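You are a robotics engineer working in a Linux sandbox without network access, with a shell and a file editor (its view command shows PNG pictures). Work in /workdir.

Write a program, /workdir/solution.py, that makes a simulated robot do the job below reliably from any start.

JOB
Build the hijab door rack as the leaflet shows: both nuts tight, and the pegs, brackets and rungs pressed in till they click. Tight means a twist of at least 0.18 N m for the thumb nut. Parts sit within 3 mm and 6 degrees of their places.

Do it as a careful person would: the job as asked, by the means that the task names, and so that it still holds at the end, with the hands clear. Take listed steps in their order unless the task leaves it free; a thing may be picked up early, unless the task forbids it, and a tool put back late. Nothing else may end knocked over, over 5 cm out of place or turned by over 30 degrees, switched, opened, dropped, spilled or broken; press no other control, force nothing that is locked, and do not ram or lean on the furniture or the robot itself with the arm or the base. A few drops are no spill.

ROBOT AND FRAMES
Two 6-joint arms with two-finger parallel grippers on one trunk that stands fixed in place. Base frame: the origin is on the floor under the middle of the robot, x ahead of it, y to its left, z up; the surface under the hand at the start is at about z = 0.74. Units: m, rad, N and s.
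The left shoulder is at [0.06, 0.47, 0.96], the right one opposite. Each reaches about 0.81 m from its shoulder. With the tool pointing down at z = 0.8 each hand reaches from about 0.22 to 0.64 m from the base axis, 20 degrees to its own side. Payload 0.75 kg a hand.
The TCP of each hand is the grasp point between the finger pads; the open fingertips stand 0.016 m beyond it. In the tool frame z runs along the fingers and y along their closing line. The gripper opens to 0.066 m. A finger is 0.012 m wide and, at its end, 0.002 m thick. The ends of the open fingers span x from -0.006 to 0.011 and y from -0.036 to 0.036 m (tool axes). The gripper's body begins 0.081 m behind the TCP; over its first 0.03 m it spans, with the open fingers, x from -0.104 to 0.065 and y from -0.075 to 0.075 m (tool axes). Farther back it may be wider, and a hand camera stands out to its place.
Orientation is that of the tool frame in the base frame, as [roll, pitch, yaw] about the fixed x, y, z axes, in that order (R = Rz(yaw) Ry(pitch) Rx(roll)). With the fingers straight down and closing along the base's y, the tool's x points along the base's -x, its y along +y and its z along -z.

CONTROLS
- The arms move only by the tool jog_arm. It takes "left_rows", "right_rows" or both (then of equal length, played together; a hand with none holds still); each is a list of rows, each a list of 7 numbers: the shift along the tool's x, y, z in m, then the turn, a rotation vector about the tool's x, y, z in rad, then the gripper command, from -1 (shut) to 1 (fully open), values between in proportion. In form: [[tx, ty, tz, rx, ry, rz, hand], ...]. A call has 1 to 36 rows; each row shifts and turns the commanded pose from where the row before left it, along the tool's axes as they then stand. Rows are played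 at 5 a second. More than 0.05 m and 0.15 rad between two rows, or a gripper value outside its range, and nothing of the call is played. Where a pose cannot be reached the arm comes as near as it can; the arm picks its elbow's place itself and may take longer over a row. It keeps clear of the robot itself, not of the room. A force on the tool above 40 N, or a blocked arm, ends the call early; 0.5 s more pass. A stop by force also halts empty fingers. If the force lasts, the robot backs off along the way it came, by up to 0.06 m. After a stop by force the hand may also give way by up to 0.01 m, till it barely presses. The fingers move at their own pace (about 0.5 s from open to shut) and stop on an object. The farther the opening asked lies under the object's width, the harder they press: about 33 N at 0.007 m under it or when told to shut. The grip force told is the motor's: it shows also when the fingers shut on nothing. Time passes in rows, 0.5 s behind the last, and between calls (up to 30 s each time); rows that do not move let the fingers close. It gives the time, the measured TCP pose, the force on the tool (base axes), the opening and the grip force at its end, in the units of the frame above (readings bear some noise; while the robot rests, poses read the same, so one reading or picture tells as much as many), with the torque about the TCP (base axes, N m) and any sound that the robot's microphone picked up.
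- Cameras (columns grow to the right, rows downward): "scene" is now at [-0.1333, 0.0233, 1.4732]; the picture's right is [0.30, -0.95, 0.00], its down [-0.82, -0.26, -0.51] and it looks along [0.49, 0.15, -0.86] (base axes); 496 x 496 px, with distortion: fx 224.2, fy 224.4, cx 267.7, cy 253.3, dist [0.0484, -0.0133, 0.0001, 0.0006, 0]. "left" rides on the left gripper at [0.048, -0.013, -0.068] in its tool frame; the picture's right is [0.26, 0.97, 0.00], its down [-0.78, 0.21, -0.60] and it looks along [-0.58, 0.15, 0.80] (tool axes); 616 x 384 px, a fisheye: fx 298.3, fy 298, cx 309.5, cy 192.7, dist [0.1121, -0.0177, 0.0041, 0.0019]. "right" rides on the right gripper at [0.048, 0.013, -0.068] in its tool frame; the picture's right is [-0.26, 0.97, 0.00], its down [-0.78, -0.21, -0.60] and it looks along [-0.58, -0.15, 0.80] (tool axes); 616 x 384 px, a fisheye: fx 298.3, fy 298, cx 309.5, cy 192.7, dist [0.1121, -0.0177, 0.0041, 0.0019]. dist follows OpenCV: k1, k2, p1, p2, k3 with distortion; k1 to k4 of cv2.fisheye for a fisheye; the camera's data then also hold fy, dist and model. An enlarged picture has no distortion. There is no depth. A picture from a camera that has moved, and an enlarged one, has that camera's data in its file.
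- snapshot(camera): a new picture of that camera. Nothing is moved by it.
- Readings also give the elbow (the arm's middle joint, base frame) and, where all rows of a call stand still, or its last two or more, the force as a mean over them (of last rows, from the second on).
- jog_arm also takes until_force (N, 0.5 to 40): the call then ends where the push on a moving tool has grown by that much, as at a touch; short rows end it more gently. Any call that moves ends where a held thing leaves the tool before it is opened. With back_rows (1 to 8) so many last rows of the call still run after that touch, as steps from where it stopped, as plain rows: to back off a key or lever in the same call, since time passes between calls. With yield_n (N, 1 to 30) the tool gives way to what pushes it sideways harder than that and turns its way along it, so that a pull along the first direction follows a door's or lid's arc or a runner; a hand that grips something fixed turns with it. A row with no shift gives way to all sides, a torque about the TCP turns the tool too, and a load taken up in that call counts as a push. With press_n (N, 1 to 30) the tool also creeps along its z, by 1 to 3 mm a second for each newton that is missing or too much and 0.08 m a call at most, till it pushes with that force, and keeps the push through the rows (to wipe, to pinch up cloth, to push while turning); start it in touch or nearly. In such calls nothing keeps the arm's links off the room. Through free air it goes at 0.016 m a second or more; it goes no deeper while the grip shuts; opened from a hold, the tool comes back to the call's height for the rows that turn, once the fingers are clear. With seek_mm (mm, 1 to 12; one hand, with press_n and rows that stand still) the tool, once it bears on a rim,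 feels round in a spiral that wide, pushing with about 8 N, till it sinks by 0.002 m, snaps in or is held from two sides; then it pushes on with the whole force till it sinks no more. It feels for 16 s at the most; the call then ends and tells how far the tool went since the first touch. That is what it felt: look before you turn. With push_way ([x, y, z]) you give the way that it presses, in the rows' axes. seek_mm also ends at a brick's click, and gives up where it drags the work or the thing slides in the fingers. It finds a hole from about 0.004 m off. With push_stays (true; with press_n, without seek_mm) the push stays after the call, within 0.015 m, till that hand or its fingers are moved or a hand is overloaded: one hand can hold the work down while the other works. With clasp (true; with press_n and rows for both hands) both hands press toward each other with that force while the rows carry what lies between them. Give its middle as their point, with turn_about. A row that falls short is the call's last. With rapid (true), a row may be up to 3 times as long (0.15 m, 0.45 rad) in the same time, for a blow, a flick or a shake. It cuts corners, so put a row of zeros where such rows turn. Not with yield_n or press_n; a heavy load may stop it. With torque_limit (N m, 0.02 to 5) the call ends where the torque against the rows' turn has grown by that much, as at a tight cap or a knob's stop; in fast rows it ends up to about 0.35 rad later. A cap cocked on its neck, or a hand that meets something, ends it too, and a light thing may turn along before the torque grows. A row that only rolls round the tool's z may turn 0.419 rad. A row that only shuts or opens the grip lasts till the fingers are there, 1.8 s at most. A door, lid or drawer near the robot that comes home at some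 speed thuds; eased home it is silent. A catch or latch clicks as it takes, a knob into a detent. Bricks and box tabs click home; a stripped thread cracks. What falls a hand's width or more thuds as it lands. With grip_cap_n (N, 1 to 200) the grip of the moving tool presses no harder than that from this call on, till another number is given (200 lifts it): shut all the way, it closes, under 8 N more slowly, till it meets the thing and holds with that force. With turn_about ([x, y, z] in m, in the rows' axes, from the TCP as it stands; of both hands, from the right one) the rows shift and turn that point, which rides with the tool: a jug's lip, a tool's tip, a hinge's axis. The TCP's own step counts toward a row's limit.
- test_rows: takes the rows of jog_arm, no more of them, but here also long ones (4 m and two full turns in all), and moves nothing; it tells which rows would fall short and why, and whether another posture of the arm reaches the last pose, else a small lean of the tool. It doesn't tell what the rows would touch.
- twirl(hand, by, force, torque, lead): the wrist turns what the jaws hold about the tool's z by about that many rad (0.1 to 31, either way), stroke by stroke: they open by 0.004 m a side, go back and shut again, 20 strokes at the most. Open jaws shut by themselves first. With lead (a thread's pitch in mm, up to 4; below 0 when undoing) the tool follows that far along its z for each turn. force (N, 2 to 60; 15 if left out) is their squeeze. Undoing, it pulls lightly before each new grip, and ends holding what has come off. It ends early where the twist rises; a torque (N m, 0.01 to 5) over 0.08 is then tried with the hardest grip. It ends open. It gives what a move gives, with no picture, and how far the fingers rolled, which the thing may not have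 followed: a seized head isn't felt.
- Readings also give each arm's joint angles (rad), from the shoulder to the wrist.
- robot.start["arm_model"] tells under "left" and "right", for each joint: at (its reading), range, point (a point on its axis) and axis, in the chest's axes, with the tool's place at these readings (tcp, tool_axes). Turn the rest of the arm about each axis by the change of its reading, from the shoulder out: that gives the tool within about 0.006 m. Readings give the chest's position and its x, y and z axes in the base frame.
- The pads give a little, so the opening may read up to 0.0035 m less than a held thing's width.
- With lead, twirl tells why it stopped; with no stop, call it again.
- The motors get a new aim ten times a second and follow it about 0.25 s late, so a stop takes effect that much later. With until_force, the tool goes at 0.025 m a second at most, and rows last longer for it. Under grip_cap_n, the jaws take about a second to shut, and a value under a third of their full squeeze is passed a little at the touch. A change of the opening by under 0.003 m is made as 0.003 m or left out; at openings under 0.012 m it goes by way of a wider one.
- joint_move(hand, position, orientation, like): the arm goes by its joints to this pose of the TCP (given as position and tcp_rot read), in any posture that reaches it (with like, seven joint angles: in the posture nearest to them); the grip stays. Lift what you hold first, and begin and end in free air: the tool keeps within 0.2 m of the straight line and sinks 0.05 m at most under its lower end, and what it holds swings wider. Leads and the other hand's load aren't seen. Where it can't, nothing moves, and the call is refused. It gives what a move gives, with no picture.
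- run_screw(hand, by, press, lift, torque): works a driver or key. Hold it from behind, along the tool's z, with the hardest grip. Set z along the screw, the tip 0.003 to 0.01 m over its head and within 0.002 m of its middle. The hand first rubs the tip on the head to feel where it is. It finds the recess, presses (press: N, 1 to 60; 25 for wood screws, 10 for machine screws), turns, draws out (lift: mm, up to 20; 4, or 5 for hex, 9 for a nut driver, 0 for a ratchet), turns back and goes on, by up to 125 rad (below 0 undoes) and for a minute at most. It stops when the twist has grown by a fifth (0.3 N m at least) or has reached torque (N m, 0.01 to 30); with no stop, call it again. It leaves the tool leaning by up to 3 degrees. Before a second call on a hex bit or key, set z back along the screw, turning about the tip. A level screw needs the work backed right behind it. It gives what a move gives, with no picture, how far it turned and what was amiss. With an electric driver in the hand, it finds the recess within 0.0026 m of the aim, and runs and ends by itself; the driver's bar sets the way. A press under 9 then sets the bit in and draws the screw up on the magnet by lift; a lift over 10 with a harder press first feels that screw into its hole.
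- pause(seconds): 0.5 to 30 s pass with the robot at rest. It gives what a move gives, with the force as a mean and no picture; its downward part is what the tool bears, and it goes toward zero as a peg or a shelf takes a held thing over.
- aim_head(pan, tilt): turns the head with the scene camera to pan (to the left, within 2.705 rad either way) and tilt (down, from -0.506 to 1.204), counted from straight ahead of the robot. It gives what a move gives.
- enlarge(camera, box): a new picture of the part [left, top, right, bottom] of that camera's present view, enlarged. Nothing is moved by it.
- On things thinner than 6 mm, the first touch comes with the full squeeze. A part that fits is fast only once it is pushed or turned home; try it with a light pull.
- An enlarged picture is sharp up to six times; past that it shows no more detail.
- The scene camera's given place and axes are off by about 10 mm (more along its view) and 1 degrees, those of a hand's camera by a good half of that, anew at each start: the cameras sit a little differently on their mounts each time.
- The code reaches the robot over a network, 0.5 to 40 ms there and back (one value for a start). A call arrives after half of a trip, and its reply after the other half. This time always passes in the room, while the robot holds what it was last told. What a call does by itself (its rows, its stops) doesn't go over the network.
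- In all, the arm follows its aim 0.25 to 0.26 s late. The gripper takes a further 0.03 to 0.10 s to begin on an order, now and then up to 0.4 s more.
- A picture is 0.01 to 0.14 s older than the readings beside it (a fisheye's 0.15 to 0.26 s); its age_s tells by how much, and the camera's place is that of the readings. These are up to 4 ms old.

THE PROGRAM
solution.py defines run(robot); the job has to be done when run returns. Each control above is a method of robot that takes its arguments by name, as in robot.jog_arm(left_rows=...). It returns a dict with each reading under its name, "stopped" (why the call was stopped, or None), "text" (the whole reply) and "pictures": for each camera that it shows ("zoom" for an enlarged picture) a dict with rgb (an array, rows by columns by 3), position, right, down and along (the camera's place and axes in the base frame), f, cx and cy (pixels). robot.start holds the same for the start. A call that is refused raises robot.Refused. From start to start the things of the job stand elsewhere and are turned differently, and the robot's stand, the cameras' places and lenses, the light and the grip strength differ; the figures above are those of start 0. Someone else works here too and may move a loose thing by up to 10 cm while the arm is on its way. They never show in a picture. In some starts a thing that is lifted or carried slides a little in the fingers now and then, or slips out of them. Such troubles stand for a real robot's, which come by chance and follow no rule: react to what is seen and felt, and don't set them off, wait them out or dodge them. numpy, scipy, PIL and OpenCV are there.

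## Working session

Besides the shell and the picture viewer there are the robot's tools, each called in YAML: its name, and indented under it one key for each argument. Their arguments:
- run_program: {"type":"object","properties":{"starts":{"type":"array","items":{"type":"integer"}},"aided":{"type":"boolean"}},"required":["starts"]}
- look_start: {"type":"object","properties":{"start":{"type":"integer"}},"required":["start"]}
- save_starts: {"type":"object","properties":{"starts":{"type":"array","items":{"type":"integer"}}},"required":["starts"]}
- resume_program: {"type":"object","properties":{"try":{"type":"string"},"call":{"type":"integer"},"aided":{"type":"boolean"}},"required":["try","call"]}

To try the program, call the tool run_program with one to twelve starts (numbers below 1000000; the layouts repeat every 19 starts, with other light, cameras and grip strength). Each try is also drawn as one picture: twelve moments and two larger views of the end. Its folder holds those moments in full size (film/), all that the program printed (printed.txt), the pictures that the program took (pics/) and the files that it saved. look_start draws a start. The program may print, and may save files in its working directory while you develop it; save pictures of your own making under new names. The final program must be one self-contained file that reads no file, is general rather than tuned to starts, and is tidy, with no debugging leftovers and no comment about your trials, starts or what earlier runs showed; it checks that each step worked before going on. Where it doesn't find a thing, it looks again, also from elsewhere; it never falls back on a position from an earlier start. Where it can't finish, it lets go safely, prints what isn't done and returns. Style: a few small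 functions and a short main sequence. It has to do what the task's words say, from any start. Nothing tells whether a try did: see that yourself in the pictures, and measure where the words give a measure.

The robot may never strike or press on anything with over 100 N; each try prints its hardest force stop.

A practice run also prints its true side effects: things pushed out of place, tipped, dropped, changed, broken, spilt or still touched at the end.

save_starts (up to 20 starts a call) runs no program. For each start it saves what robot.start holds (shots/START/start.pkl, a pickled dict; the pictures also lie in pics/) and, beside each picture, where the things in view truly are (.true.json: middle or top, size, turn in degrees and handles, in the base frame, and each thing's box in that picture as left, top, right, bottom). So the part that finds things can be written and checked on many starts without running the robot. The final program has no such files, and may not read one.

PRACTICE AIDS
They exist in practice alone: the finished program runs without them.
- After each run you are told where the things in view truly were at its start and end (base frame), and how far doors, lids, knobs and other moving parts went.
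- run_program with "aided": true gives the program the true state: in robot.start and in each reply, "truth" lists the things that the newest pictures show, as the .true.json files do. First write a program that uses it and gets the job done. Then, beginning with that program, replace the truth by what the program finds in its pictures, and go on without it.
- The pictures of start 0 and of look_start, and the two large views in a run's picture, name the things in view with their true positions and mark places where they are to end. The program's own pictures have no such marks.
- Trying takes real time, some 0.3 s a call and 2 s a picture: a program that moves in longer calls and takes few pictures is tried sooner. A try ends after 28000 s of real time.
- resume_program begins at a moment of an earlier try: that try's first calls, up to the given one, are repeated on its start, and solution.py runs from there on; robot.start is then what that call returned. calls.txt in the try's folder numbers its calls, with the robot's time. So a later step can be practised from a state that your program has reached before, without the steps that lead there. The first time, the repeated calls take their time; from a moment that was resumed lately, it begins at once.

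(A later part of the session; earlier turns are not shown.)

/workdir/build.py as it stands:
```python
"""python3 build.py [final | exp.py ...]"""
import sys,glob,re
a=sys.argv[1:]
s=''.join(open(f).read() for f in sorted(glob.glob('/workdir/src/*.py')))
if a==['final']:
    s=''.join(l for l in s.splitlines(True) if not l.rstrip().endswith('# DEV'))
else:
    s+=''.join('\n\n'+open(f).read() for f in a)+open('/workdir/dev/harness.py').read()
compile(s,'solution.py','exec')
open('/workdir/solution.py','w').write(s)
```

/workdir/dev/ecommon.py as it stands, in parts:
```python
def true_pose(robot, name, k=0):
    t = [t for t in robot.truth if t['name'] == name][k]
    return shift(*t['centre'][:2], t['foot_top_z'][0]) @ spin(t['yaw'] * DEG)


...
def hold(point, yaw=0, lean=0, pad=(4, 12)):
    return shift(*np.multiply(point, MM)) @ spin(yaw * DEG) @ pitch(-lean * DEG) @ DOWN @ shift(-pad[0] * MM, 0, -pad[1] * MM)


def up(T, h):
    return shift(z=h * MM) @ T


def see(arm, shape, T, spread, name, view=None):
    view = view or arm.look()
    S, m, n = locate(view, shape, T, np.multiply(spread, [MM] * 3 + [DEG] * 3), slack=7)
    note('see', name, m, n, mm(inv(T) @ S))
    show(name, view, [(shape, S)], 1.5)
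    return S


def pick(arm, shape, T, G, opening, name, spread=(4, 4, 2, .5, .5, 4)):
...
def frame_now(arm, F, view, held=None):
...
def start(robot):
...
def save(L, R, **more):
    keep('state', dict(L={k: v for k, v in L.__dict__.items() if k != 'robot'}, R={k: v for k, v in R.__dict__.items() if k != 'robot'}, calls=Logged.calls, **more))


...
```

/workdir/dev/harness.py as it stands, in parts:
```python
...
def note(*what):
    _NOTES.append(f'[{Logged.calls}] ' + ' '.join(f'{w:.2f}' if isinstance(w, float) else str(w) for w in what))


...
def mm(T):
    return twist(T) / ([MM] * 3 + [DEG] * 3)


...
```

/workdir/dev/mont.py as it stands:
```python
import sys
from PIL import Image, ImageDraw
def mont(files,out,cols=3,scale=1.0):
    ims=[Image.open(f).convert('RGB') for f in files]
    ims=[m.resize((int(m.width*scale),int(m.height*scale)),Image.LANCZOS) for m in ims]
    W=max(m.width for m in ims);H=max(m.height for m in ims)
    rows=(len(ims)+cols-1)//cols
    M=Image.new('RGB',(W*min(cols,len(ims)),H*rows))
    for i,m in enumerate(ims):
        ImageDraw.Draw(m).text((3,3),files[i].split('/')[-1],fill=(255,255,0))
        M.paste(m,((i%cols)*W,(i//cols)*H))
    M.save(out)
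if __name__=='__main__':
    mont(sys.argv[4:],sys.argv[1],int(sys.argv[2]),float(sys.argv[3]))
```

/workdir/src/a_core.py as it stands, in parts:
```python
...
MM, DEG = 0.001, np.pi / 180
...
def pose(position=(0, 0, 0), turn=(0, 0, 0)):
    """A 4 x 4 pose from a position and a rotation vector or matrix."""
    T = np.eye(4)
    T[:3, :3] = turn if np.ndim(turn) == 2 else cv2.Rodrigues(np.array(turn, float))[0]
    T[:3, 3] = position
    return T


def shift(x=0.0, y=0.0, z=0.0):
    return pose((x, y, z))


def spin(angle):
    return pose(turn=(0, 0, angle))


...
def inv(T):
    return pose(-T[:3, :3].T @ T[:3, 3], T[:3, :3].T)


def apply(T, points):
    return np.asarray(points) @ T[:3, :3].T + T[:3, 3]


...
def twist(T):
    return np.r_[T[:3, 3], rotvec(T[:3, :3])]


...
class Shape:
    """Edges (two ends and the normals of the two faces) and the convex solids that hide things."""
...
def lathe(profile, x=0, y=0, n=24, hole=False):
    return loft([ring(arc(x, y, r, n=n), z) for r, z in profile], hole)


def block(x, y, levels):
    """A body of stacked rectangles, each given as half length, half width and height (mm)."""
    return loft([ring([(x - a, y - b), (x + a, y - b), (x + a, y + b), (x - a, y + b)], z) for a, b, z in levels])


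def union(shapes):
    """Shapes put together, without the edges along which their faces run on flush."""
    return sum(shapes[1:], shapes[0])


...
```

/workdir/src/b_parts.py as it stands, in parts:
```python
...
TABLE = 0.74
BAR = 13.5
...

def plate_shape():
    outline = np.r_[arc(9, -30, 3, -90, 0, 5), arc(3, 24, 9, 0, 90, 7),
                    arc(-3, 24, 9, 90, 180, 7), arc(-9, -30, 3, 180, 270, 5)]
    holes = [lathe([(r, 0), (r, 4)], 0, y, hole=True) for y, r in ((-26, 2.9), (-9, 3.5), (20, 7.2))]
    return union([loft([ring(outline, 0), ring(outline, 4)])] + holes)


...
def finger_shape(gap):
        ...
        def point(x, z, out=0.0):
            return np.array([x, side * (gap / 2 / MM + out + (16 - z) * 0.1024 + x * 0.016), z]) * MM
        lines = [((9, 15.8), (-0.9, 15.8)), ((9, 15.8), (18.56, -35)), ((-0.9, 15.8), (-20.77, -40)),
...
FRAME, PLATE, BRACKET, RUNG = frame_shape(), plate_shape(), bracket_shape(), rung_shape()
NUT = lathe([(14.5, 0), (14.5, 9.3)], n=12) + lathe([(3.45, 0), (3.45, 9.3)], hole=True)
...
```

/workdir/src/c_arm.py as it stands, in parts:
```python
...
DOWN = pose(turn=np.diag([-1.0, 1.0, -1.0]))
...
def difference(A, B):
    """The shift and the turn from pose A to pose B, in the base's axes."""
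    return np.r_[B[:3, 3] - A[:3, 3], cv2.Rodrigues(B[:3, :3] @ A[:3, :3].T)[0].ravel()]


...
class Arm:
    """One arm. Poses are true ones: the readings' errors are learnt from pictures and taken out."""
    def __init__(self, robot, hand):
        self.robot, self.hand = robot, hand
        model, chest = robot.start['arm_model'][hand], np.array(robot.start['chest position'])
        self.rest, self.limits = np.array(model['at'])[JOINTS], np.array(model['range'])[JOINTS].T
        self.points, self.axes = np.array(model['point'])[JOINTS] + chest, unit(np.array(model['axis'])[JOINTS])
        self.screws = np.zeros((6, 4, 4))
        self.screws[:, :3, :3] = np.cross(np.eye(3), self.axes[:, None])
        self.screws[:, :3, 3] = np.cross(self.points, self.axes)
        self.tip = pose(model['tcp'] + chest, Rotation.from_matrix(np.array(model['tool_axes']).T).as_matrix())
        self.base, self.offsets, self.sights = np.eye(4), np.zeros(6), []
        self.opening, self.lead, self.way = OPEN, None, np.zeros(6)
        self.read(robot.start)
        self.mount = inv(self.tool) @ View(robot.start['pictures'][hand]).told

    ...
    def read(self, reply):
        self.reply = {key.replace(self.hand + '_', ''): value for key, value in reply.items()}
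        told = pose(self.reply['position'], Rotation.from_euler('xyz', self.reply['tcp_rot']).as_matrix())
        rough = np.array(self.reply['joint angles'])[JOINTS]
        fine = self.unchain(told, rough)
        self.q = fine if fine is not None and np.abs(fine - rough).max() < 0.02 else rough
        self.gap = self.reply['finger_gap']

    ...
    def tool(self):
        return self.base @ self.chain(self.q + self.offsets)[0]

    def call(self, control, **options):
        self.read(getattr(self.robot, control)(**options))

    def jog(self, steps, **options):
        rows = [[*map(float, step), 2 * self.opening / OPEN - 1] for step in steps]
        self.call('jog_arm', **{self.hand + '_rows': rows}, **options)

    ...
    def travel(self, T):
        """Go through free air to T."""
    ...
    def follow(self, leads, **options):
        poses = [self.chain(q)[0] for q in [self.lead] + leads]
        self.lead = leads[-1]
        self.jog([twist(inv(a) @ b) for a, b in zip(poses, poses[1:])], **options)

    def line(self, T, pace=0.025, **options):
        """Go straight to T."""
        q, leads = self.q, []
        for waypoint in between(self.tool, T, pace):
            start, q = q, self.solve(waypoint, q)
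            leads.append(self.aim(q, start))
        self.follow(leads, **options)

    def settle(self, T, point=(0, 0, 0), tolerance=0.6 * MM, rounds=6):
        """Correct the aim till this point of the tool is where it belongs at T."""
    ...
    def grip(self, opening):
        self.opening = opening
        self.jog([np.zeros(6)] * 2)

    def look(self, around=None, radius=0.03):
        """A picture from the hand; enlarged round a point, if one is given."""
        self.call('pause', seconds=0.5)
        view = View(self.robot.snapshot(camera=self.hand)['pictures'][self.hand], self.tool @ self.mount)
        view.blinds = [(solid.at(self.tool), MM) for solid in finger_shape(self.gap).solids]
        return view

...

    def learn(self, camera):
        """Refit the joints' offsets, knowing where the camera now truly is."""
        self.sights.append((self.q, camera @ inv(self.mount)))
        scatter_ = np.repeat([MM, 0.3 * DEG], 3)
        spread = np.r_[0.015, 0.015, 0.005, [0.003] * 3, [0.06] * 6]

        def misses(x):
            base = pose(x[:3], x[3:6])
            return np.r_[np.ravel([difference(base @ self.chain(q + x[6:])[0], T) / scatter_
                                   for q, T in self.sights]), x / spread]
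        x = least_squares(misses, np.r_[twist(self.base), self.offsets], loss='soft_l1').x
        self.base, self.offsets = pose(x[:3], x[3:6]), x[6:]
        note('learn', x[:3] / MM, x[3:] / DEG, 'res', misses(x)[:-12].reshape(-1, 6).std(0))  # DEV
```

```bash
cd /workdir; cat runs/013_start0/notes.txt
```

```text
[3] a [ 0.27 -0.3   0.61 -0.06 -0.41  0.19] [ 0.19 -0.23  0.48 -0.11 -0.4   0.12] [-1.3 -0.9 -0.2]
[5] a [-0.07 -0.25  0.4   0.28 -0.41 -0.23] [-0.19  0.02  0.07 -0.01 -0.24 -0.28] [ 1.7  1.1 -0.6]
[7] a [ 0.01 -0.07  0.2   0.15 -0.27  0.07] [-0.02 -0.03  0.1   0.07 -0.3  -0.12] [ 0.4 -0.5 -0.2]
[9] a [ 0.04  0.42 -0.94 -0.02  0.53 -0.05] [ 0.01  0.32 -0.71 -0.1   0.17 -0.06] [ 1.5 -1.2  0.5]
[11] a [ 0.04 -0.09  0.18  0.07 -0.39 -0.18] [-0.07 -0.02  0.11  0.07 -0.56 -0.3 ] [ 1.4 -0.7 -0.4]
[13] b [-0.06  0.09  0.02  0.23 -0.17  0.09] [-0.11  0.27 -0.32  0.07 -0.33  0.08] [ 2.  -0.8 -1. ]
[15] b [ 0.16  0.25 -0.53 -0.07  0.5   0.26] [ 0.12  0.34 -0.77 -0.07  0.5   0.11] [-0.  -1.4  0.6]
[17] b [-0.01  0.38 -0.29  0.1   0.14 -0.06] [-0.09  0.4  -0.32  0.11 -0.02 -0.09] [ 0.8  0.  -2.4]
[19] b [ 0.19 -0.3   0.93 -0.02 -0.77  0.17] [ 0.08 -0.14  0.76 -0.02 -0.77  0.06] [-0.9 -0.2 -2.5]
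[21] b [ 0.01  0.47 -0.66 -0.07  0.26  0.12] [-0.06  0.67 -1.11 -0.1   0.38 -0.02] [ 2.2 -0.8 -1. ]
[23] c [-0.23  0.2   0.1   0.15 -0.6  -0.18] [-0.25  0.25  0.02  0.15 -0.57 -0.19] [ 2.3  0.5 -2.6]
[25] c [-0.04 -0.08  0.37  0.07 -0.52 -0.09] [-0.04 -0.01  0.24  0.07 -0.45 -0.09] [ 0.5 -0.2 -1.1]
[27] c [-0.24 -0.26  0.31  0.24 -0.68 -0.31] [-0.26 -0.26  0.37  0.24 -0.74 -0.34] [2.3 0.2 0.7]
[29] c [-0.05 -0.24  0.66  0.07 -0.65 -0.15] [-0.06 -0.14  0.5   0.07 -0.59 -0.17] [ 0.3  0.2 -1.2]
[31] c [-0.17 -0.17  0.65  0.07 -0.7   0.08] [-0.14 -0.19  0.69 -0.01 -0.8   0.06] [ 1.1  1.  -1.6]
[33] d [-0.17  0.46 -0.37  0.05  0.42  0.03] [-0.16  0.44 -0.32  0.05  0.22  0.03] [ 0.7  1.3 -2.8]
[35] d [-0.18  0.13 -0.15  0.07 -0.45  0.  ] [-0.15  0.12 -0.08 -0.01 -0.59  0.06] [ 2.6 -0.4 -0.8]
[37] d [-0.14  0.01  0.19 -0.09 -0.99  0.09] [-0.13  0.01  0.25 -0.09 -1.06  0.09] [ 2.9 -0.6 -1.4]
[39] d [-0.15  0.24  0.13  0.14  0.06  0.03] [-0.11  0.23  0.19  0.05 -0.07  0.08] [-0.2  1.5 -3.3]
[41] d [-0.14 -0.27  0.68 -0.01 -0.96  0.07] [-0.13 -0.26  0.76 -0.01 -1.05  0.08] [ 1.5  0.4 -1.3]
[44] a [ 0.36 -0.25 -0.36  0.13  0.26  0.29] [ 0.33 -0.17 -0.43  0.13  0.26  0.26] [ 1.9 -2.7  2.2]
[46] a [ 0.38 -0.33 -0.34  0.23  0.17  0.11] [ 0.25 -0.07 -0.4   0.23 -0.03 -0.13] [ 2.4 -2.8  1.6]
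[48] a [ 0.43 -0.2  -0.17  0.34 -0.4   0.25] [ 0.4   0.12 -0.47  0.08 -0.35  0.37] [ 3.4 -3.6  1. ]
[50] a [ 0.48 -0.07 -0.43  0.05  0.05  0.46] [ 0.5   0.05 -0.54 -0.12  0.08  0.62] [ 2.6 -3.3  1.5]
[52] a [ 0.2  -0.2  -0.46  0.16  0.06 -0.02] [ 0.18 -0.06 -0.65  0.12  0.06 -0.01] [ 4.1 -2.9  2.4]
[54] b [ 0.19 -0.27 -0.45 -0.02  0.16  0.17] [ 0.19 -0.25 -0.44  0.05 -0.06  0.12] [ 3.5 -2.5  2.6]
[56] b [-0.02 -0.45 -0.11  0.32  0.04 -0.31] [-0.04 -0.32 -0.1  -0.03 -0.32 -0.39] [ 2.5 -0.8  1.8]
[58] b [ 0.24 -0.71  0.02  0.13 -0.08  0.1 ] [ 0.26 -0.56 -0.19 -0.02 -0.11  0.19] [ 2.5 -2.3  3.2]
[60] b [ 0.36 -0.27 -0.42  0.13  0.35  0.17] [ 0.32 -0.18 -0.51  0.13  0.35  0.01] [ 2.2 -2.8  2.5]
[62] b [-0.14 -0.41 -0.1   0.12 -0.14 -0.15] [-0.19 -0.35 -0.19  0.06 -0.22 -0.32] [ 3.1 -0.5  2.2]
[64] c [ 0.05 -0.53 -0.43  0.41  0.29 -0.25] [ 0.05 -0.5  -0.5   0.41  0.33 -0.25] [ 3.1 -2.5  3.9]
[66] c [ 0.2  -0.53 -0.36  0.41  0.23 -0.22] [ 0.18 -0.39 -0.37  0.09  0.06 -0.27] [ 2.9 -2.3  3. ]
[68] c [ 0.27 -0.48 -0.09 -0.29 -0.22  0.59] [ 0.29 -0.3  -0.37 -0.3   0.01  0.43] [ 3.  -2.   2.6]
[70] c [ 0.34 -0.33 -0.24  0.15 -0.03  0.13] [ 0.27 -0.3  -0.29  0.24 -0.04 -0.01] [ 2.1 -2.8  2.3]
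[72] c [ 0.56 -0.61 -0.19 -0.19  0.29  0.74] [ 0.4  -0.62 -0.24 -0.19  0.35  0.45] [ 1.4 -2.1  3.6]
[74] d [ 0.43 -0.57 -0.27 -0.2   0.02  0.49] [ 0.36 -0.56 -0.26 -0.03 -0.05  0.28] [ 2.6 -2.8  3.4]
[76] d [ 0.42 -0.59 -0.24 -0.13  0.12  0.55] [ 0.42 -0.47 -0.27 -0.13  0.02  0.55] [ 2.2 -2.7  3. ]
[78] d [ 0.33 -0.45 -0.19  0.05 -0.55  0.32] [ 0.36 -0.32 -0.25 -0.05 -0.47  0.37] [ 3.4 -3.1  2.3]
[80] d [ 0.32 -0.38 -0.19 -0.2  -0.24  0.26] [ 0.32 -0.26 -0.22 -0.2  -0.34  0.27] [ 2.8 -2.3  1.9]
[82] d [ 0.35 -0.3  -0.16 -0.19 -0.05  0.29] [ 0.31 -0.19 -0.22 -0.11  0.01  0.2 ] [ 1.5 -1.9  1.6]
```

```bash
cd /workdir; python3 - <<'E'
s=open('src/b_parts.py').read()
a=s.index('BAR = '); b=s.index('def plate_shape')
s=s[:a]+'''BAR = 14
STUDS = [(-150, 118), (150, 118)]
HOLES = [(x, 105) for x in range(-100, 101, 50)]
TABS = [(x, y) for y in (35, -30, -95) for x in (-150, 150)]


def frame_shape():
    def bar(x, y, a, b, top, seam):
        body = block(x, y, [(a, b, 0.5), (a, b, top)])
        return Shape(body.edges[~seam(body.edges[:, :2].mean(1) / MM)], body.solids)
    return union([block(0, 110, [(164, 25, 0.5), (164, 25, BAR)]),
                  bar(0, -127.4, 137, 7.5, 13.8, lambda middle: abs(middle[:, 0]) > 100)]
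                 + [bar(x, -25, 13, 110, 13.6, lambda middle: middle[:, 1] > 60) for x in (-150, 150)]
                 + [lathe([(5, 0), (5, BAR)], x, y, hole=True) for x, y in HOLES]
                 + [lathe([(3, BAR), (3, 28.5), (2.1, 30)], x, y) for x, y in STUDS]
                 + [lathe([(2.5, BAR), (2.5, 17.4), (1.6, 19)], x, y - 17) for x, y in STUDS]
                 + [block(x, y, [(3.8, 6.8, BAR), (3.8, 6.8, 20), (2.3, 5.3, 22)]) for x, y in TABS])


'''+s[b:]
s=s.replace("return np.array([x, side * (gap / 2 / MM + out + (16 - z) * 0.1024 + x * 0.016), z]) * MM","return np.array([x - 0.6 - 0.0035 * z, side * (gap / 2 / MM + out + (16 - z) * 0.1024 + x * 0.016), z]) * MM")
open('src/b_parts.py','w').write(s)
s=open('src/c_arm.py').read()
s=s.replace("spread = np.r_[0.015, 0.015, 0.005, [0.003] * 3, [0.06] * 6]","spread = np.r_[0.015, 0.015, 0.003, [0.008] * 3, [0.06] * 6]")
s=s.replace("base = pose(x[:3], x[3:6])","base = self.mounted(x)").replace("self.base, self.offsets = pose(x[:3], x[3:6]), x[6:]","self.errors, self.base, self.offsets = x, self.mounted(x), x[6:]").replace("np.r_[twist(self.base), self.offsets]","self.errors")
s=s.replace("self.base, self.offsets, self.sights = np.eye(4), np.zeros(6), []","self.errors, self.base, self.offsets, self.sights = np.zeros(12), np.eye(4), np.zeros(6), []")
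s=s.replace("    def learn(self","    def mounted(self, errors):\n        return pose(self.points[0] + errors[:3], errors[3:6]) @ pose(-self.points[0])\n\n    def learn(self")
open('src/c_arm.py','w').write(s)
E
cat >> dev/ecommon.py <<'E'


def site(F, xy, z):
    return F @ shift(xy[0] * MM, xy[1] * MM, z * MM)


def approach(L, F, shape, H, rel, top, name, point=(0, 0, 0)):
    """rel: the part's seat in the frame; top: mm above the seat where it first touches"""
    goal = lambda h: up(F @ rel @ inv(H), h)
    side = F[:3, 0] * (-.03 if rel[0, 3] > 0 else .03)
    stand = lambda h: pose(side - goal(0)[:3, 0] * [.015, .015, 0]) @ goal(h)
    L.travel(stand(top + 80))
    L.line(stand(top + 18))
    view = L.look()
    H = inv(L.tool) @ see(L, shape, L.tool @ H, (1, 1, 1, 2, 2, 2), name + '_held', view)
    F = frame_now(L, F, view, (shape, L.tool @ H))
    L.line(goal(top + 4))
    L.settle(goal(top + 4), apply(H, point), 1.0 * MM, 4)
    return F, H


def where(L, F, rel, H, what):
    note(what, mm(inv(F @ rel) @ L.tool @ H), L.reply['contact_force'], L.gap / MM)
E
cat > dev/e4.py <<'E'
def run(robot):
    plates = [true_pose(robot, 'hanging plate', k) for k in (0, 1)]
    L, R, F = start(robot)
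    save(L, R, F=F, plates=plates)
    for P, (x, y) in zip(plates, STUDS):
        H = pick(L, PLATE, P, hold((0, -7, 2), 90, 10, (3.5, 12)), 44, 'plate')
        rel = shift(x * MM, (y + 9) * MM, BAR * MM)
        F, H = approach(L, F, PLATE, H, rel, 16, 'plate', (0, -.009, 0))
        where(L, F, rel, H, 'hover')
        L.jog([np.zeros(6)] * 3, press_n=8, seek_mm=4, push_way=list(-L.tool[2, :3]))
        where(L, F, rel, H, 'sought')
        view = L.look()
        see(L, PLATE, L.tool @ H, (1, 1, 2, 2, 2, 2), 'plate_on', view)
        L.grip(.04)
        L.jog([[*(L.tool[2, :3] * .02), 0, 0, 0]] * 2)
        L.call('pause', seconds=.5)
        L.travel(up(L.tool, 2))
        view = L.look()
        F = frame_now(L, F, view)
        see(L, PLATE, F @ rel, (1, 1, 2, 2, 2, 2), 'plate_on', view)
        save(L, R, F=F)
    H = pick(L, NUT, shift(.32, .421, TABLE), hold((0, 0, 1.5), 0, 0, (0, 16)), 46, 'nut', (4, 4, 1, .5, .5, 10))
    rel = shift(-.150, .118, .018) @ spin(np.pi / 2)
    F, H = approach(L, F, NUT, H, rel, 12, 'nut')
    where(L, F, rel, H, 'hover')
    save(L, R, F=F, H=H, rel=rel)
    L.jog([np.zeros(6)] * 3, press_n=8, seek_mm=4)
    where(L, F, rel, H, 'sought')
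    view = L.look()
    see(L, NUT, L.tool @ H, (1, 1, 2, 2, 2, 2), 'nut_on', view)
    save(L, R, F=F, H=H, rel=rel)
    for k in range(4):
        L.call('twirl', hand='left', by=25, torque=.25, lead=1)
        where(L, F, rel, H, 'twirled')
        view = L.look()
        see(L, NUT, F @ rel, (1, 1, 6, 2, 2, 10), 'nut_on', view)
E
python3 build.py dev/ecommon.py dev/e4.py
```

```text
(no output)
```

run_program:
  starts: [0]
  aided: true

```text
start 0: the program ran to its end; ended at 328 s after 123 calls; force stops 0; side effects: none; picture: runs/014_start0/film.png
truly, at the start (base frame, m): rack frame middle [0.501, 0.216, 0.755], turned -87.0 degrees; hanging plate middle [0.499, 0.559, 0.755], turned -85.0 degrees; hanging plate middle [0.596, 0.568, 0.755], turned -85.0 degrees; rung bracket middle [0.448, -0.211, 0.761], turned -89.0 degrees; rung bracket middle [0.359, -0.174, 0.761], turned -100.0 degrees; rung bracket middle [0.494, -0.184, 0.761], turned -83.0 degrees; rung bracket middle [0.483, -0.146, 0.761], turned -86.0 degrees; rung bracket middle [0.612, -0.178, 0.761], turned -90.0 degrees; rung bracket middle [0.554, -0.183, 0.761], turned -98.0 degrees; rung middle [0.455, -0.009, 0.759], turned 1.0 degrees; rung middle [0.456, -0.057, 0.759], turned 1.0 degrees; rung middle [0.456, -0.105, 0.759], turned 1.0 degrees; scarf peg middle [0.379, 0.457, 0.773], turned 82.0 degrees; scarf peg middle [0.432, 0.45, 0.773], turned 82.0 degrees; scarf peg middle [0.486, 0.442, 0.773], turned 82.0 degrees; scarf peg middle [0.539, 0.435, 0.773], turned 82.0 degrees
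truly, at the end (base frame, m): rack frame middle [0.317, 0.267, 0.755], turned -118.0 degrees; hanging plate middle [0.499, 0.34, 0.756], turned -122.0 degrees; hanging plate middle [0.361, 0.076, 0.756], turned -116.0 degrees; rung bracket middle [0.448, -0.211, 0.761], turned -89.0 degrees; rung bracket middle [0.359, -0.174, 0.761], turned -100.0 degrees; rung bracket middle [0.494, -0.184, 0.761], turned -83.0 degrees; rung bracket middle [0.483, -0.146, 0.761], turned -86.0 degrees; rung bracket middle [0.612, -0.178, 0.761], turned -90.0 degrees; rung bracket middle [0.554, -0.183, 0.761], turned -98.0 degrees; rung middle [0.455, -0.009, 0.759], turned 1.0 degrees; rung middle [0.456, -0.057, 0.759], turned 1.0 degrees; rung middle [0.456, -0.105, 0.759], turned 1.0 degrees; scarf peg middle [0.379, 0.457, 0.773], turned 82.0 degrees; scarf peg middle [0.432, 0.45, 0.773], turned 82.0 degrees; scarf peg middle [0.486, 0.442, 0.773], turned 82.0 degrees; scarf peg middle [0.539, 0.435, 0.773], turned 82.0 degrees
```

```bash
cd /workdir; tail -n +14 runs/014_start0/notes.txt | grep -v settle | cut -c1-400
```

```text
[19] learn [-0.16  1.03  0.13] [-0.08  0.13  0.02 -1.02  0.04 -0.18  2.82  0.33 -4.9 ] res [0.27 0.29 0.2  0.3  0.25 0.17]
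[23] sight 0.87 509 [ 0.79 -0.16 -0.6   0.01  0.03 -0.  ]
[23] learn [-0.02  1.3  -0.2 ] [-0.16  0.1   0.02 -0.95  0.09 -0.23  2.75  0.4  -4.81] res [0.31 0.34 0.18 0.28 0.24 0.16]
[30] sight 0.88 505 [ 2.64 -0.64 -1.53  0.09 -0.16  0.01]
[35] see plate 0.90 235 [ 0.02 -1.9   0.67 -0.14  0.    0.23]
[40] at grasp [-1.88  0.6  -0.86 -0.24 -0.57  0.06]
[41] gap 22.70 32.80 [-1.75  0.69 -0.07 -0.23 -0.46  0.06]
[45] see plate_held 0.79 242 [-0.81  0.12  0.18  0.25  1.9  -0.05]
[45] held [  -1.32    0.07   15.11  121.37 -120.99   -9.07]
[49] see plate_held 0.91 243 [ 0.02 -0.18  0.23 -0.28  0.05  0.01]
[49] frame 0.83 199 [ 0.19 -0.4   0.25  0.01 -0.03  0.09]
[53] hover [-0.65  0.28 20.78  0.16  0.02  0.03] [1.1, -0.2, 1.1] 22.70
[54]   >> jog_arm None ['the left tool went since the first touch: [-0.0006, 0.0, 0.0001]']
[54] sought [-0.5   0.3   3.2   2.19  0.16  0.12] [2.3, 2.0, 10.3] 22.70
[56] see plate_on 0.94 243 [ 0.01 -0.06  0.07 -0.13  0.03 -0.01]
[62] frame 0.77 327 [-1.49 -1.26 -0.26 -0.11  0.28 -0.54]
[62] see plate_on 0.91 260 [ 0.22 -0.49  0.61 -0.28 -0.41  0.66]
[67] see plate 0.89 232 [ 0.05 -0.7   0.42  0.07  0.29  0.17]
[69] at grasp [ 1.25  0.4  -0.61 -0.24 -0.   -0.31]
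[70] gap 22.70 33.30 [ 0.07 -0.1  -0.52 -0.11 -0.07 -0.53]
[74] see plate_held 0.79 237 [ 0.04  0.44  0.27 -0.01  1.09  0.24]
[74] held [  -3.57   -0.     15.52  121.95 -121.12   -9.59]
[78] see plate_held 0.89 237 [ 0.   -0.1   0.04 -0.05 -0.02 -0.02]
[78] frame 0.86 367 [-1.12 -0.35  0.17  0.12 -0.03 -0.32]
[80] hover [-0.59 -0.01 18.5  -0.02  0.01  0.29] [-6.1, 5.6, 1.7] 22.70
[81]   >> jog_arm None ['the left tool went since the first touch: [-0.0005, 0.0003, 0.0003]']
[81] sought [ 0.08  1.69  3.2   2.   -1.    1.21] [-1.6, 2.9, 9.6] 22.70
[83] see plate_on 0.93 238 [ 0.01 -0.12  0.15 -0.17  0.22  0.08]
[89] frame 0.68 416 [ 1.69 -1.41 -0.18 -0.03 -0.21  0.99]
[89] see plate_on 0.86 238 [-0.45 -0.09  0.58 -0.24  0.06  0.27]
[94] see nut 0.83 130 [-2.75 -4.13  0.74  0.05 -0.18  2.58]
[97] at grasp [-3.36 -0.8  -0.03  0.2  -0.72  0.07]
[98] gap 26.90 32.70 [-4.25 -0.9  -0.22  0.19 -0.89  0.24]
[102] see nut_held 0.88 145 [ 0.7  -0.7   1.66 -1.33 -0.07 -0.95]
[102] held [   3.8     0.25   16.      1.1  -179.17   -1.78]
[106] see nut_held 0.82 147 [-0.16  0.09  0.17  0.88  0.11  0.31]
[106] frame 0.74 227 [ 0.86 -0.79  0.27 -0.03 -0.15  0.25]
[108] hover [ 0.4   0.2  16.54 -0.1  -0.36  0.  ] [5.3, -1.7, -2.6] 26.90
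[109]   >> jog_arm stopped in row 3 (left hand): it sank and bears again, or is held from two sides; the commanded pose is now the measured one ['the left tool went since the first touch: [-0.0054, -0.0007, -0.0058]', 'stopped in row 3 (left hand): it sank and bears again, or is held from two sides; the commanded pose is now the measured one']
[109] sought [-0.32 -1.51  8.17 -0.1  -1.96  0.63] [-0.9, -0.8, 2.0] 26.90
[111] see nut_on 0.40 152 [-1.02 -0.06  0.44  3.74 -5.41 -1.37]
[112]   >> twirl None ['fingers rolled: 3.019', 'strokes: 5']
[112] twirled [  7.24  -0.63  -2.66  -4.93  -2.   166.6 ] [-2.6, 0.3, 1.0] 65.80
[114] see nut_on 0.24 153 [ -1.29  -3.68  -6.99  -1.82   3.54 -23.45]
[115]   >> twirl the grip shut on nothing ['fingers rolled: 0.227', 'strokes: 3', 'stopped: the grip shut on nothing']
[115] twirled [ 12.07   3.57   0.6    3.27   0.22 -79.08] [-2.8, -0.4, 1.2] 0.00
[117] see nut_on 0.35 77 [  2.78  -0.21  11.93   0.79  -0.5  -13.36]
[118]   >> twirl the jaws are shut, and hold nothing ['fingers rolled: 0.0', 'strokes: 0', 'stopped: the jaws are shut, and hold nothing']
[118] twirled [ 12.07   3.57   0.4    3.27   0.22 -79.08] [-1.9, 0.5, 1.1] 0.00
[120] see nut_on 0.35 77 [ 2.58 -0.29 10.89  0.74 -1.68  6.06]
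[121]   >> twirl the jaws are shut, and hold nothing ['fingers rolled: 0.0', 'strokes: 0', 'stopped: the jaws are shut, and hold nothing']
[121] twirled [ 11.96   3.59   0.2    3.3    0.28 -79.08] [-2.4, 1.0, 0.8] 0.00
[123] see nut_on 0.33 74 [ 2.81 -2.24  6.41 -1.01 -0.61  1.31]
```

```bash
cd /workdir/runs/014_start0; python3 ../../dev/mont.py ../../pics/m.png 2 0.65 v0056* v0062_p* v0106_f* v0111* v0114* v0117*; sed -n '107,116p' calls.txt; sed -n '53,55p' calls.txt
```

```text
107 140.4 s jog_arm
108 141.1 s jog_arm
109 154.2 s jog_arm
110 155.2 s pause
111 155.2 s snapshot
112 227.3 s twirl
113 228.3 s pause
114 228.3 s snapshot
115 320.1 s twirl
116 321.2 s pause
53 54.3 s jog_arm
54 72.4 s jog_arm
55 73.4 s pause
```

View /workdir/pics/m.png

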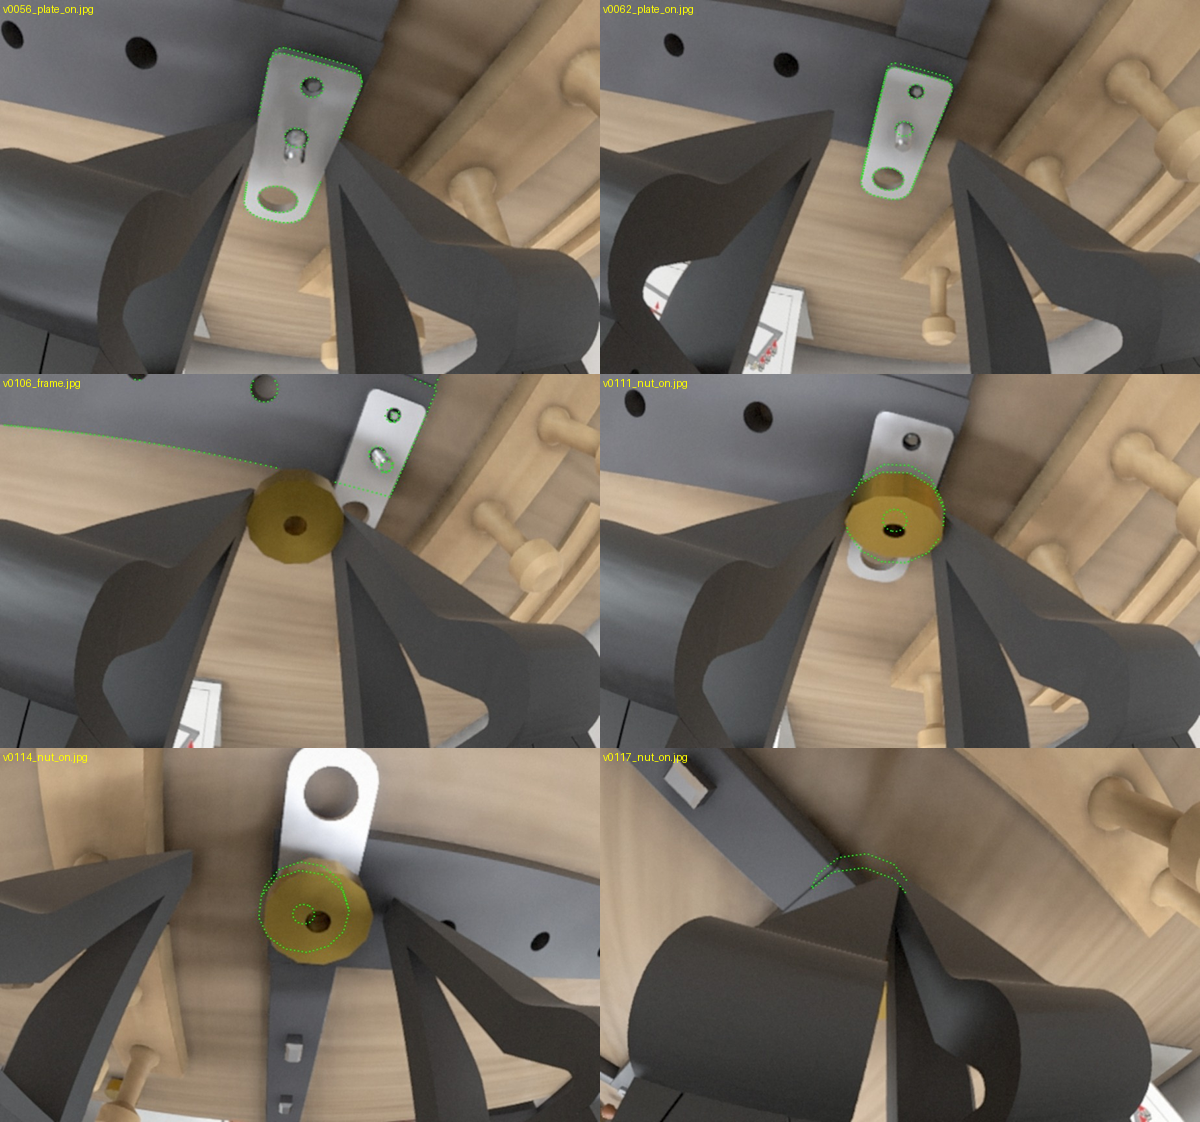

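```bash
cd /workdir; cat > dev/e5.py <<'E'
def run(robot):
    L = Arm(robot, 'left')
    T = shift(.45, .2, .90) @ DOWN
    L.travel(up(T, 30)); L.line(T)
    def rep(name):
        L.call('pause', seconds=.5)
        note(name, difference(T, L.tool) / ([MM] * 3 + [DEG] * 3), L.reply['time_s'])
    rep('start')
    for step in (.01, .03, .1, .2, .5):
        for k in range(6):
            L.jog([[0, 0, step * MM, 0, 0, 0]] * 2)
            rep(f'step {step}')
    for k in range(6):
        L.jog([[0, 0, 1 * MM, 0, 0, 0]] * 2, until_force=10)
        rep(f'until')
    for k in range(6):
        L.jog([[0, 0, .5 * MM, 0, 0, 0]] * 2, yield_n=10)
        rep(f'yield')
    for k in range(4):
        T = shift(.45, .2, .95) @ DOWN
        L.travel(up(T, 30)); L.line(T)
        rep('start')
        L.jog([np.zeros(6)], press_n=3)
        rep('press')
E
python3 build.py dev/ecommon.py dev/e5.py
```

```text
(no output)
```

run_program:
  starts: [0]

```text
start 0: the program ran to its end; ended at 104 s after 107 calls; force stops 0; side effects: none; picture: runs/015_start0/film.png
truly, at the start (base frame, m): rack frame middle [0.501, 0.216, 0.755], turned -87.0 degrees; hanging plate middle [0.499, 0.559, 0.755], turned -85.0 degrees; hanging plate middle [0.596, 0.568, 0.755], turned -85.0 degrees; rung bracket middle [0.448, -0.211, 0.761], turned -89.0 degrees; rung bracket middle [0.359, -0.174, 0.761], turned -100.0 degrees; rung bracket middle [0.494, -0.184, 0.761], turned -83.0 degrees; rung bracket middle [0.483, -0.146, 0.761], turned -86.0 degrees; rung bracket middle [0.612, -0.178, 0.761], turned -90.0 degrees; rung bracket middle [0.554, -0.183, 0.761], turned -98.0 degrees; rung middle [0.455, -0.009, 0.759], turned 1.0 degrees; rung middle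 [0.456, -0.057, 0.759], turned 1.0 degrees; rung middle [0.456, -0.105, 0.759], turned 1.0 degrees; scarf peg middle [0.379, 0.457, 0.773], turned 82.0 degrees; scarf peg middle [0.432, 0.45, 0.773], turned 82.0 degrees; scarf peg middle [0.486, 0.442, 0.773], turned 82.0 degrees; scarf peg middle [0.539, 0.435, 0.773], turned 82.0 degrees
truly, at the end (base frame, m): rack frame middle [0.501, 0.216, 0.755], turned -87.0 degrees; hanging plate middle [0.499, 0.559, 0.755], turned -85.0 degrees; hanging plate middle [0.596, 0.568, 0.755], turned -85.0 degrees; rung bracket middle [0.448, -0.211, 0.761], turned -89.0 degrees; rung bracket middle [0.359, -0.174, 0.761], turned -100.0 degrees; rung bracket middle [0.494, -0.184, 0.761], turned -83.0 degrees; rung bracket middle [0.483, -0.146, 0.761], turned -86.0 degrees; rung bracket middle [0.612, -0.178, 0.761], turned -90.0 degrees; rung bracket middle [0.554, -0.183, 0.761], turned -98.0 degrees; rung middle [0.455, -0.009, 0.759], turned 1.0 degrees; rung middle [0.456, -0.057, 0.759], turned 1.0 degrees; rung middle [0.456, -0.105, 0.759], turned 1.0 degrees; scarf peg middle [0.379, 0.457, 0.773], turned 82.0 degrees; scarf peg middle [0.432, 0.45, 0.773], turned 82.0 degrees; scarf peg middle [0.486, 0.442, 0.773], turned 82.0 degrees; scarf peg middle [0.539, 0.435, 0.773], turned 82.0 degrees
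```

```bash
cd /workdir; cat runs/015_start0/notes.txt | cut -c1-300
```

```text
[3] start [-0.1  -0.6   0.2  -0.21 -0.17  0.09] 3.30
[5] step 0.01 [-0.2  -0.3  -0.2  -0.21 -0.11  0.09] 5.20
[7] step 0.01 [-0.5  -0.3  -0.7  -0.21 -0.11  0.09] 7.20
[9] step 0.01 [-0.6  -0.1  -1.1  -0.21 -0.    0.09] 9.10
[11] step 0.01 [-0.7   0.1  -1.5  -0.09 -0.    0.09] 11.10
[13] step 0.01 [-0.7   0.3  -1.7  -0.09  0.11  0.09] 13.10
[15] step 0.01 [-0.6   0.4  -2.   -0.09  0.11  0.09] 15.00
[17] step 0.03 [-0.6   0.5  -2.2  -0.09  0.11  0.09] 17.00
[19] step 0.03 [-0.6   0.7  -2.4  -0.09  0.23  0.09] 18.90
[21] step 0.03 [-0.7   0.6  -2.4  -0.09  0.23  0.09] 20.90
[23] step 0.03 [-0.7   0.7  -2.6  -0.03  0.23  0.21] 22.80
[25] step 0.03 [-0.7   0.8  -2.7  -0.03  0.23  0.21] 24.80
[27] step 0.03 [-0.8   0.9  -2.8  -0.03  0.29  0.21] 26.70
[29] step 0.1 [-0.8   1.   -3.   -0.03  0.29  0.21] 28.70
[31] step 0.1 [-0.8   1.   -3.2  -0.03  0.29  0.21] 30.70
[33] step 0.1 [-0.8   1.1  -3.3  -0.03  0.29  0.21] 32.60
[35] step 0.1 [-0.7   1.4  -3.7  -0.03  0.29  0.21] 34.60
[37] step 0.1 [-0.7   1.5  -3.8  -0.03  0.29  0.21] 36.50
[39] step 0.1 [-0.6   1.6  -3.9  -0.03  0.29  0.21] 38.50
[41] step 0.2 [-0.4   1.6  -4.1  -0.03  0.29  0.21] 40.40
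[43] step 0.2 [ 0.2   1.4  -4.3  -0.03  0.29  0.21] 42.40
[45] step 0.2 [ 0.6   1.1  -4.6  -0.09  0.17  0.21] 44.40
[47] step 0.2 [ 0.4   1.5  -4.6  -0.09  0.17  0.21] 46.30
[49] step 0.2 [ 0.6   1.4  -4.9  -0.09  0.11  0.21] 48.30
[51] step 0.2 [ 0.6   1.4  -5.6  -0.09  0.17  0.21] 50.20
[53] step 0.5 [ 0.4   1.5  -6.5  -0.09  0.11  0.21] 52.20
[55] step 0.5 [ 0.4   1.6  -7.   -0.21  0.11  0.21] 54.10
[57] step 0.5 [ 0.3   1.7  -8.   -0.09  0.17  0.21] 56.10
[59] step 0.5 [ 0.7   1.5  -8.3  -0.21 -0.    0.21] 58.00
[61] step 0.5 [ 0.9   1.3  -8.7  -0.21 -0.    0.21] 60.00
[63] step 0.5 [ 0.9   1.4  -9.4  -0.21 -0.    0.21] 62.00
[65] until [  0.9    1.4  -11.4   -0.21  -0.     0.21] 63.90
[67] until [  1.4    1.   -13.5   -0.26  -0.12   0.21] 65.90
[69] until [  1.6    0.8  -16.1   -0.26  -0.12   0.21] 67.80
[71] until [  1.7    0.8  -17.5   -0.26  -0.12   0.21] 69.80
[73] until [  2.1    0.7  -20.3   -0.26  -0.12   0.21] 71.70
[75] until [  1.3    1.   -23.3   -0.26  -0.11   0.21] 73.70
[77] yield [  1.2    1.2  -23.5   -0.21  -0.     0.21] 75.60
[79] yield [  1.3    1.3  -25.4   -0.21  -0.     0.21] 77.60
[81] yield [  1.5    1.2  -26.3   -0.21  -0.     0.21] 79.60
[83] yield [  1.2    1.2  -27.5   -0.26  -0.     0.21] 81.50
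[85] yield [  1.2    1.5  -28.8   -0.21   0.11   0.21] 83.50
[87] yield [  1.2    1.3  -29.2   -0.21  -0.     0.21] 85.40
[90] start [-0.3  -0.4   0.1  -0.21 -0.23 -0.09] 88.50
[92] press [-0.6   0.1  -1.7  -0.21 -0.11 -0.09] 90.20
[95] start [ 1.5  -1.3  -0.1  -0.21 -0.17 -0.21] 93.00
[97] press [ 1.7  -1.5  -1.3  -0.21 -0.17 -0.21] 94.80
[100] start [-1.1   0.   -1.5  -0.21 -0.11  0.09] 97.60
[102] press [-1.5   0.4  -3.4  -0.21 -0.11  0.09] 99.30
[105] start [ 1.3  -1.   -0.3  -0.21 -0.4  -0.21] 102.20
[107] press [ 1.4  -0.8  -1.1  -0.21 -0.4  -0.21] 103.90
```

```bash
cd /workdir; cat > dev/e5.py <<'E'
def run(robot):
    L = Arm(robot, 'left')
    T = shift(.45, .2, .82) @ DOWN
    L.travel(up(T, 30)); L.line(T)
    q0 = L.q; l0 = L.lead
    def rep(name):
        note(name, (L.lead - l0) / DEG, (L.q - q0) / DEG, difference(T, L.tool)[:3] / MM)
    for k in range(4):
        L.call('pause', seconds=1)
        rep('pause')
    for j, s, rows in ((4, .1, 1), (4, -.1, 1), (3, .1, 1), (3, -.1, 1), (4, .3, 1), (4, -.3, 3), (5, .3, 1), (0, .1, 1)):
        for k in range(7):
            L.follow([L.lead + np.eye(6)[j] * s * DEG * (i + 1) / rows for i in range(rows)])
            rep(f'j{j}')
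E
python3 build.py dev/ecommon.py dev/e5.py
```

```text
(no output)
```

run_program:
  starts: [0]

```text
start 0: the program ran to its end; ended at 52 s after 62 calls; force stops 0; side effects: none; picture: runs/016_start0/film.png
truly, at the start (base frame, m): rack frame middle [0.501, 0.216, 0.755], turned -87.0 degrees; hanging plate middle [0.499, 0.559, 0.755], turned -85.0 degrees; hanging plate middle [0.596, 0.568, 0.755], turned -85.0 degrees; rung bracket middle [0.448, -0.211, 0.761], turned -89.0 degrees; rung bracket middle [0.359, -0.174, 0.761], turned -100.0 degrees; rung bracket middle [0.494, -0.184, 0.761], turned -83.0 degrees; rung bracket middle [0.483, -0.146, 0.761], turned -86.0 degrees; rung bracket middle [0.612, -0.178, 0.761], turned -90.0 degrees; rung bracket middle [0.554, -0.183, 0.761], turned -98.0 degrees; rung middle [0.455, -0.009, 0.759], turned 1.0 degrees; rung middle [0.456, -0.057, 0.759], turned 1.0 degrees; rung middle [0.456, -0.105, 0.759], turned 1.0 degrees; scarf peg middle [0.379, 0.457, 0.773], turned 82.0 degrees; scarf peg middle [0.432, 0.45, 0.773], turned 82.0 degrees; scarf peg middle [0.486, 0.442, 0.773], turned 82.0 degrees; scarf peg middle [0.539, 0.435, 0.773], turned 82.0 degrees
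truly, at the end (base frame, m): rack frame middle [0.501, 0.216, 0.755], turned -87.0 degrees; hanging plate middle [0.499, 0.559, 0.755], turned -85.0 degrees; hanging plate middle [0.596, 0.568, 0.755], turned -85.0 degrees; rung bracket middle [0.448, -0.211, 0.761], turned -89.0 degrees; rung bracket middle [0.359, -0.174, 0.761], turned -100.0 degrees; rung bracket middle [0.494, -0.184, 0.761], turned -83.0 degrees; rung bracket middle [0.483, -0.146, 0.761], turned -86.0 degrees; rung bracket middle [0.612, -0.178, 0.761], turned -90.0 degrees; rung bracket middle [0.554, -0.183, 0.761], turned -98.0 degrees; rung middle [0.455, -0.009, 0.759], turned 1.0 degrees; rung middle [0.456, -0.057, 0.759], turned 1.0 degrees; rung middle [0.456, -0.105, 0.759], turned 1.0 degrees; scarf peg middle [0.379, 0.457, 0.773], turned 82.0 degrees; scarf peg middle [0.432, 0.45, 0.773], turned 82.0 degrees; scarf peg middle [0.486, 0.442, 0.773], turned 82.0 degrees; scarf peg middle [0.539, 0.435, 0.773], turned 82.0 degrees
```

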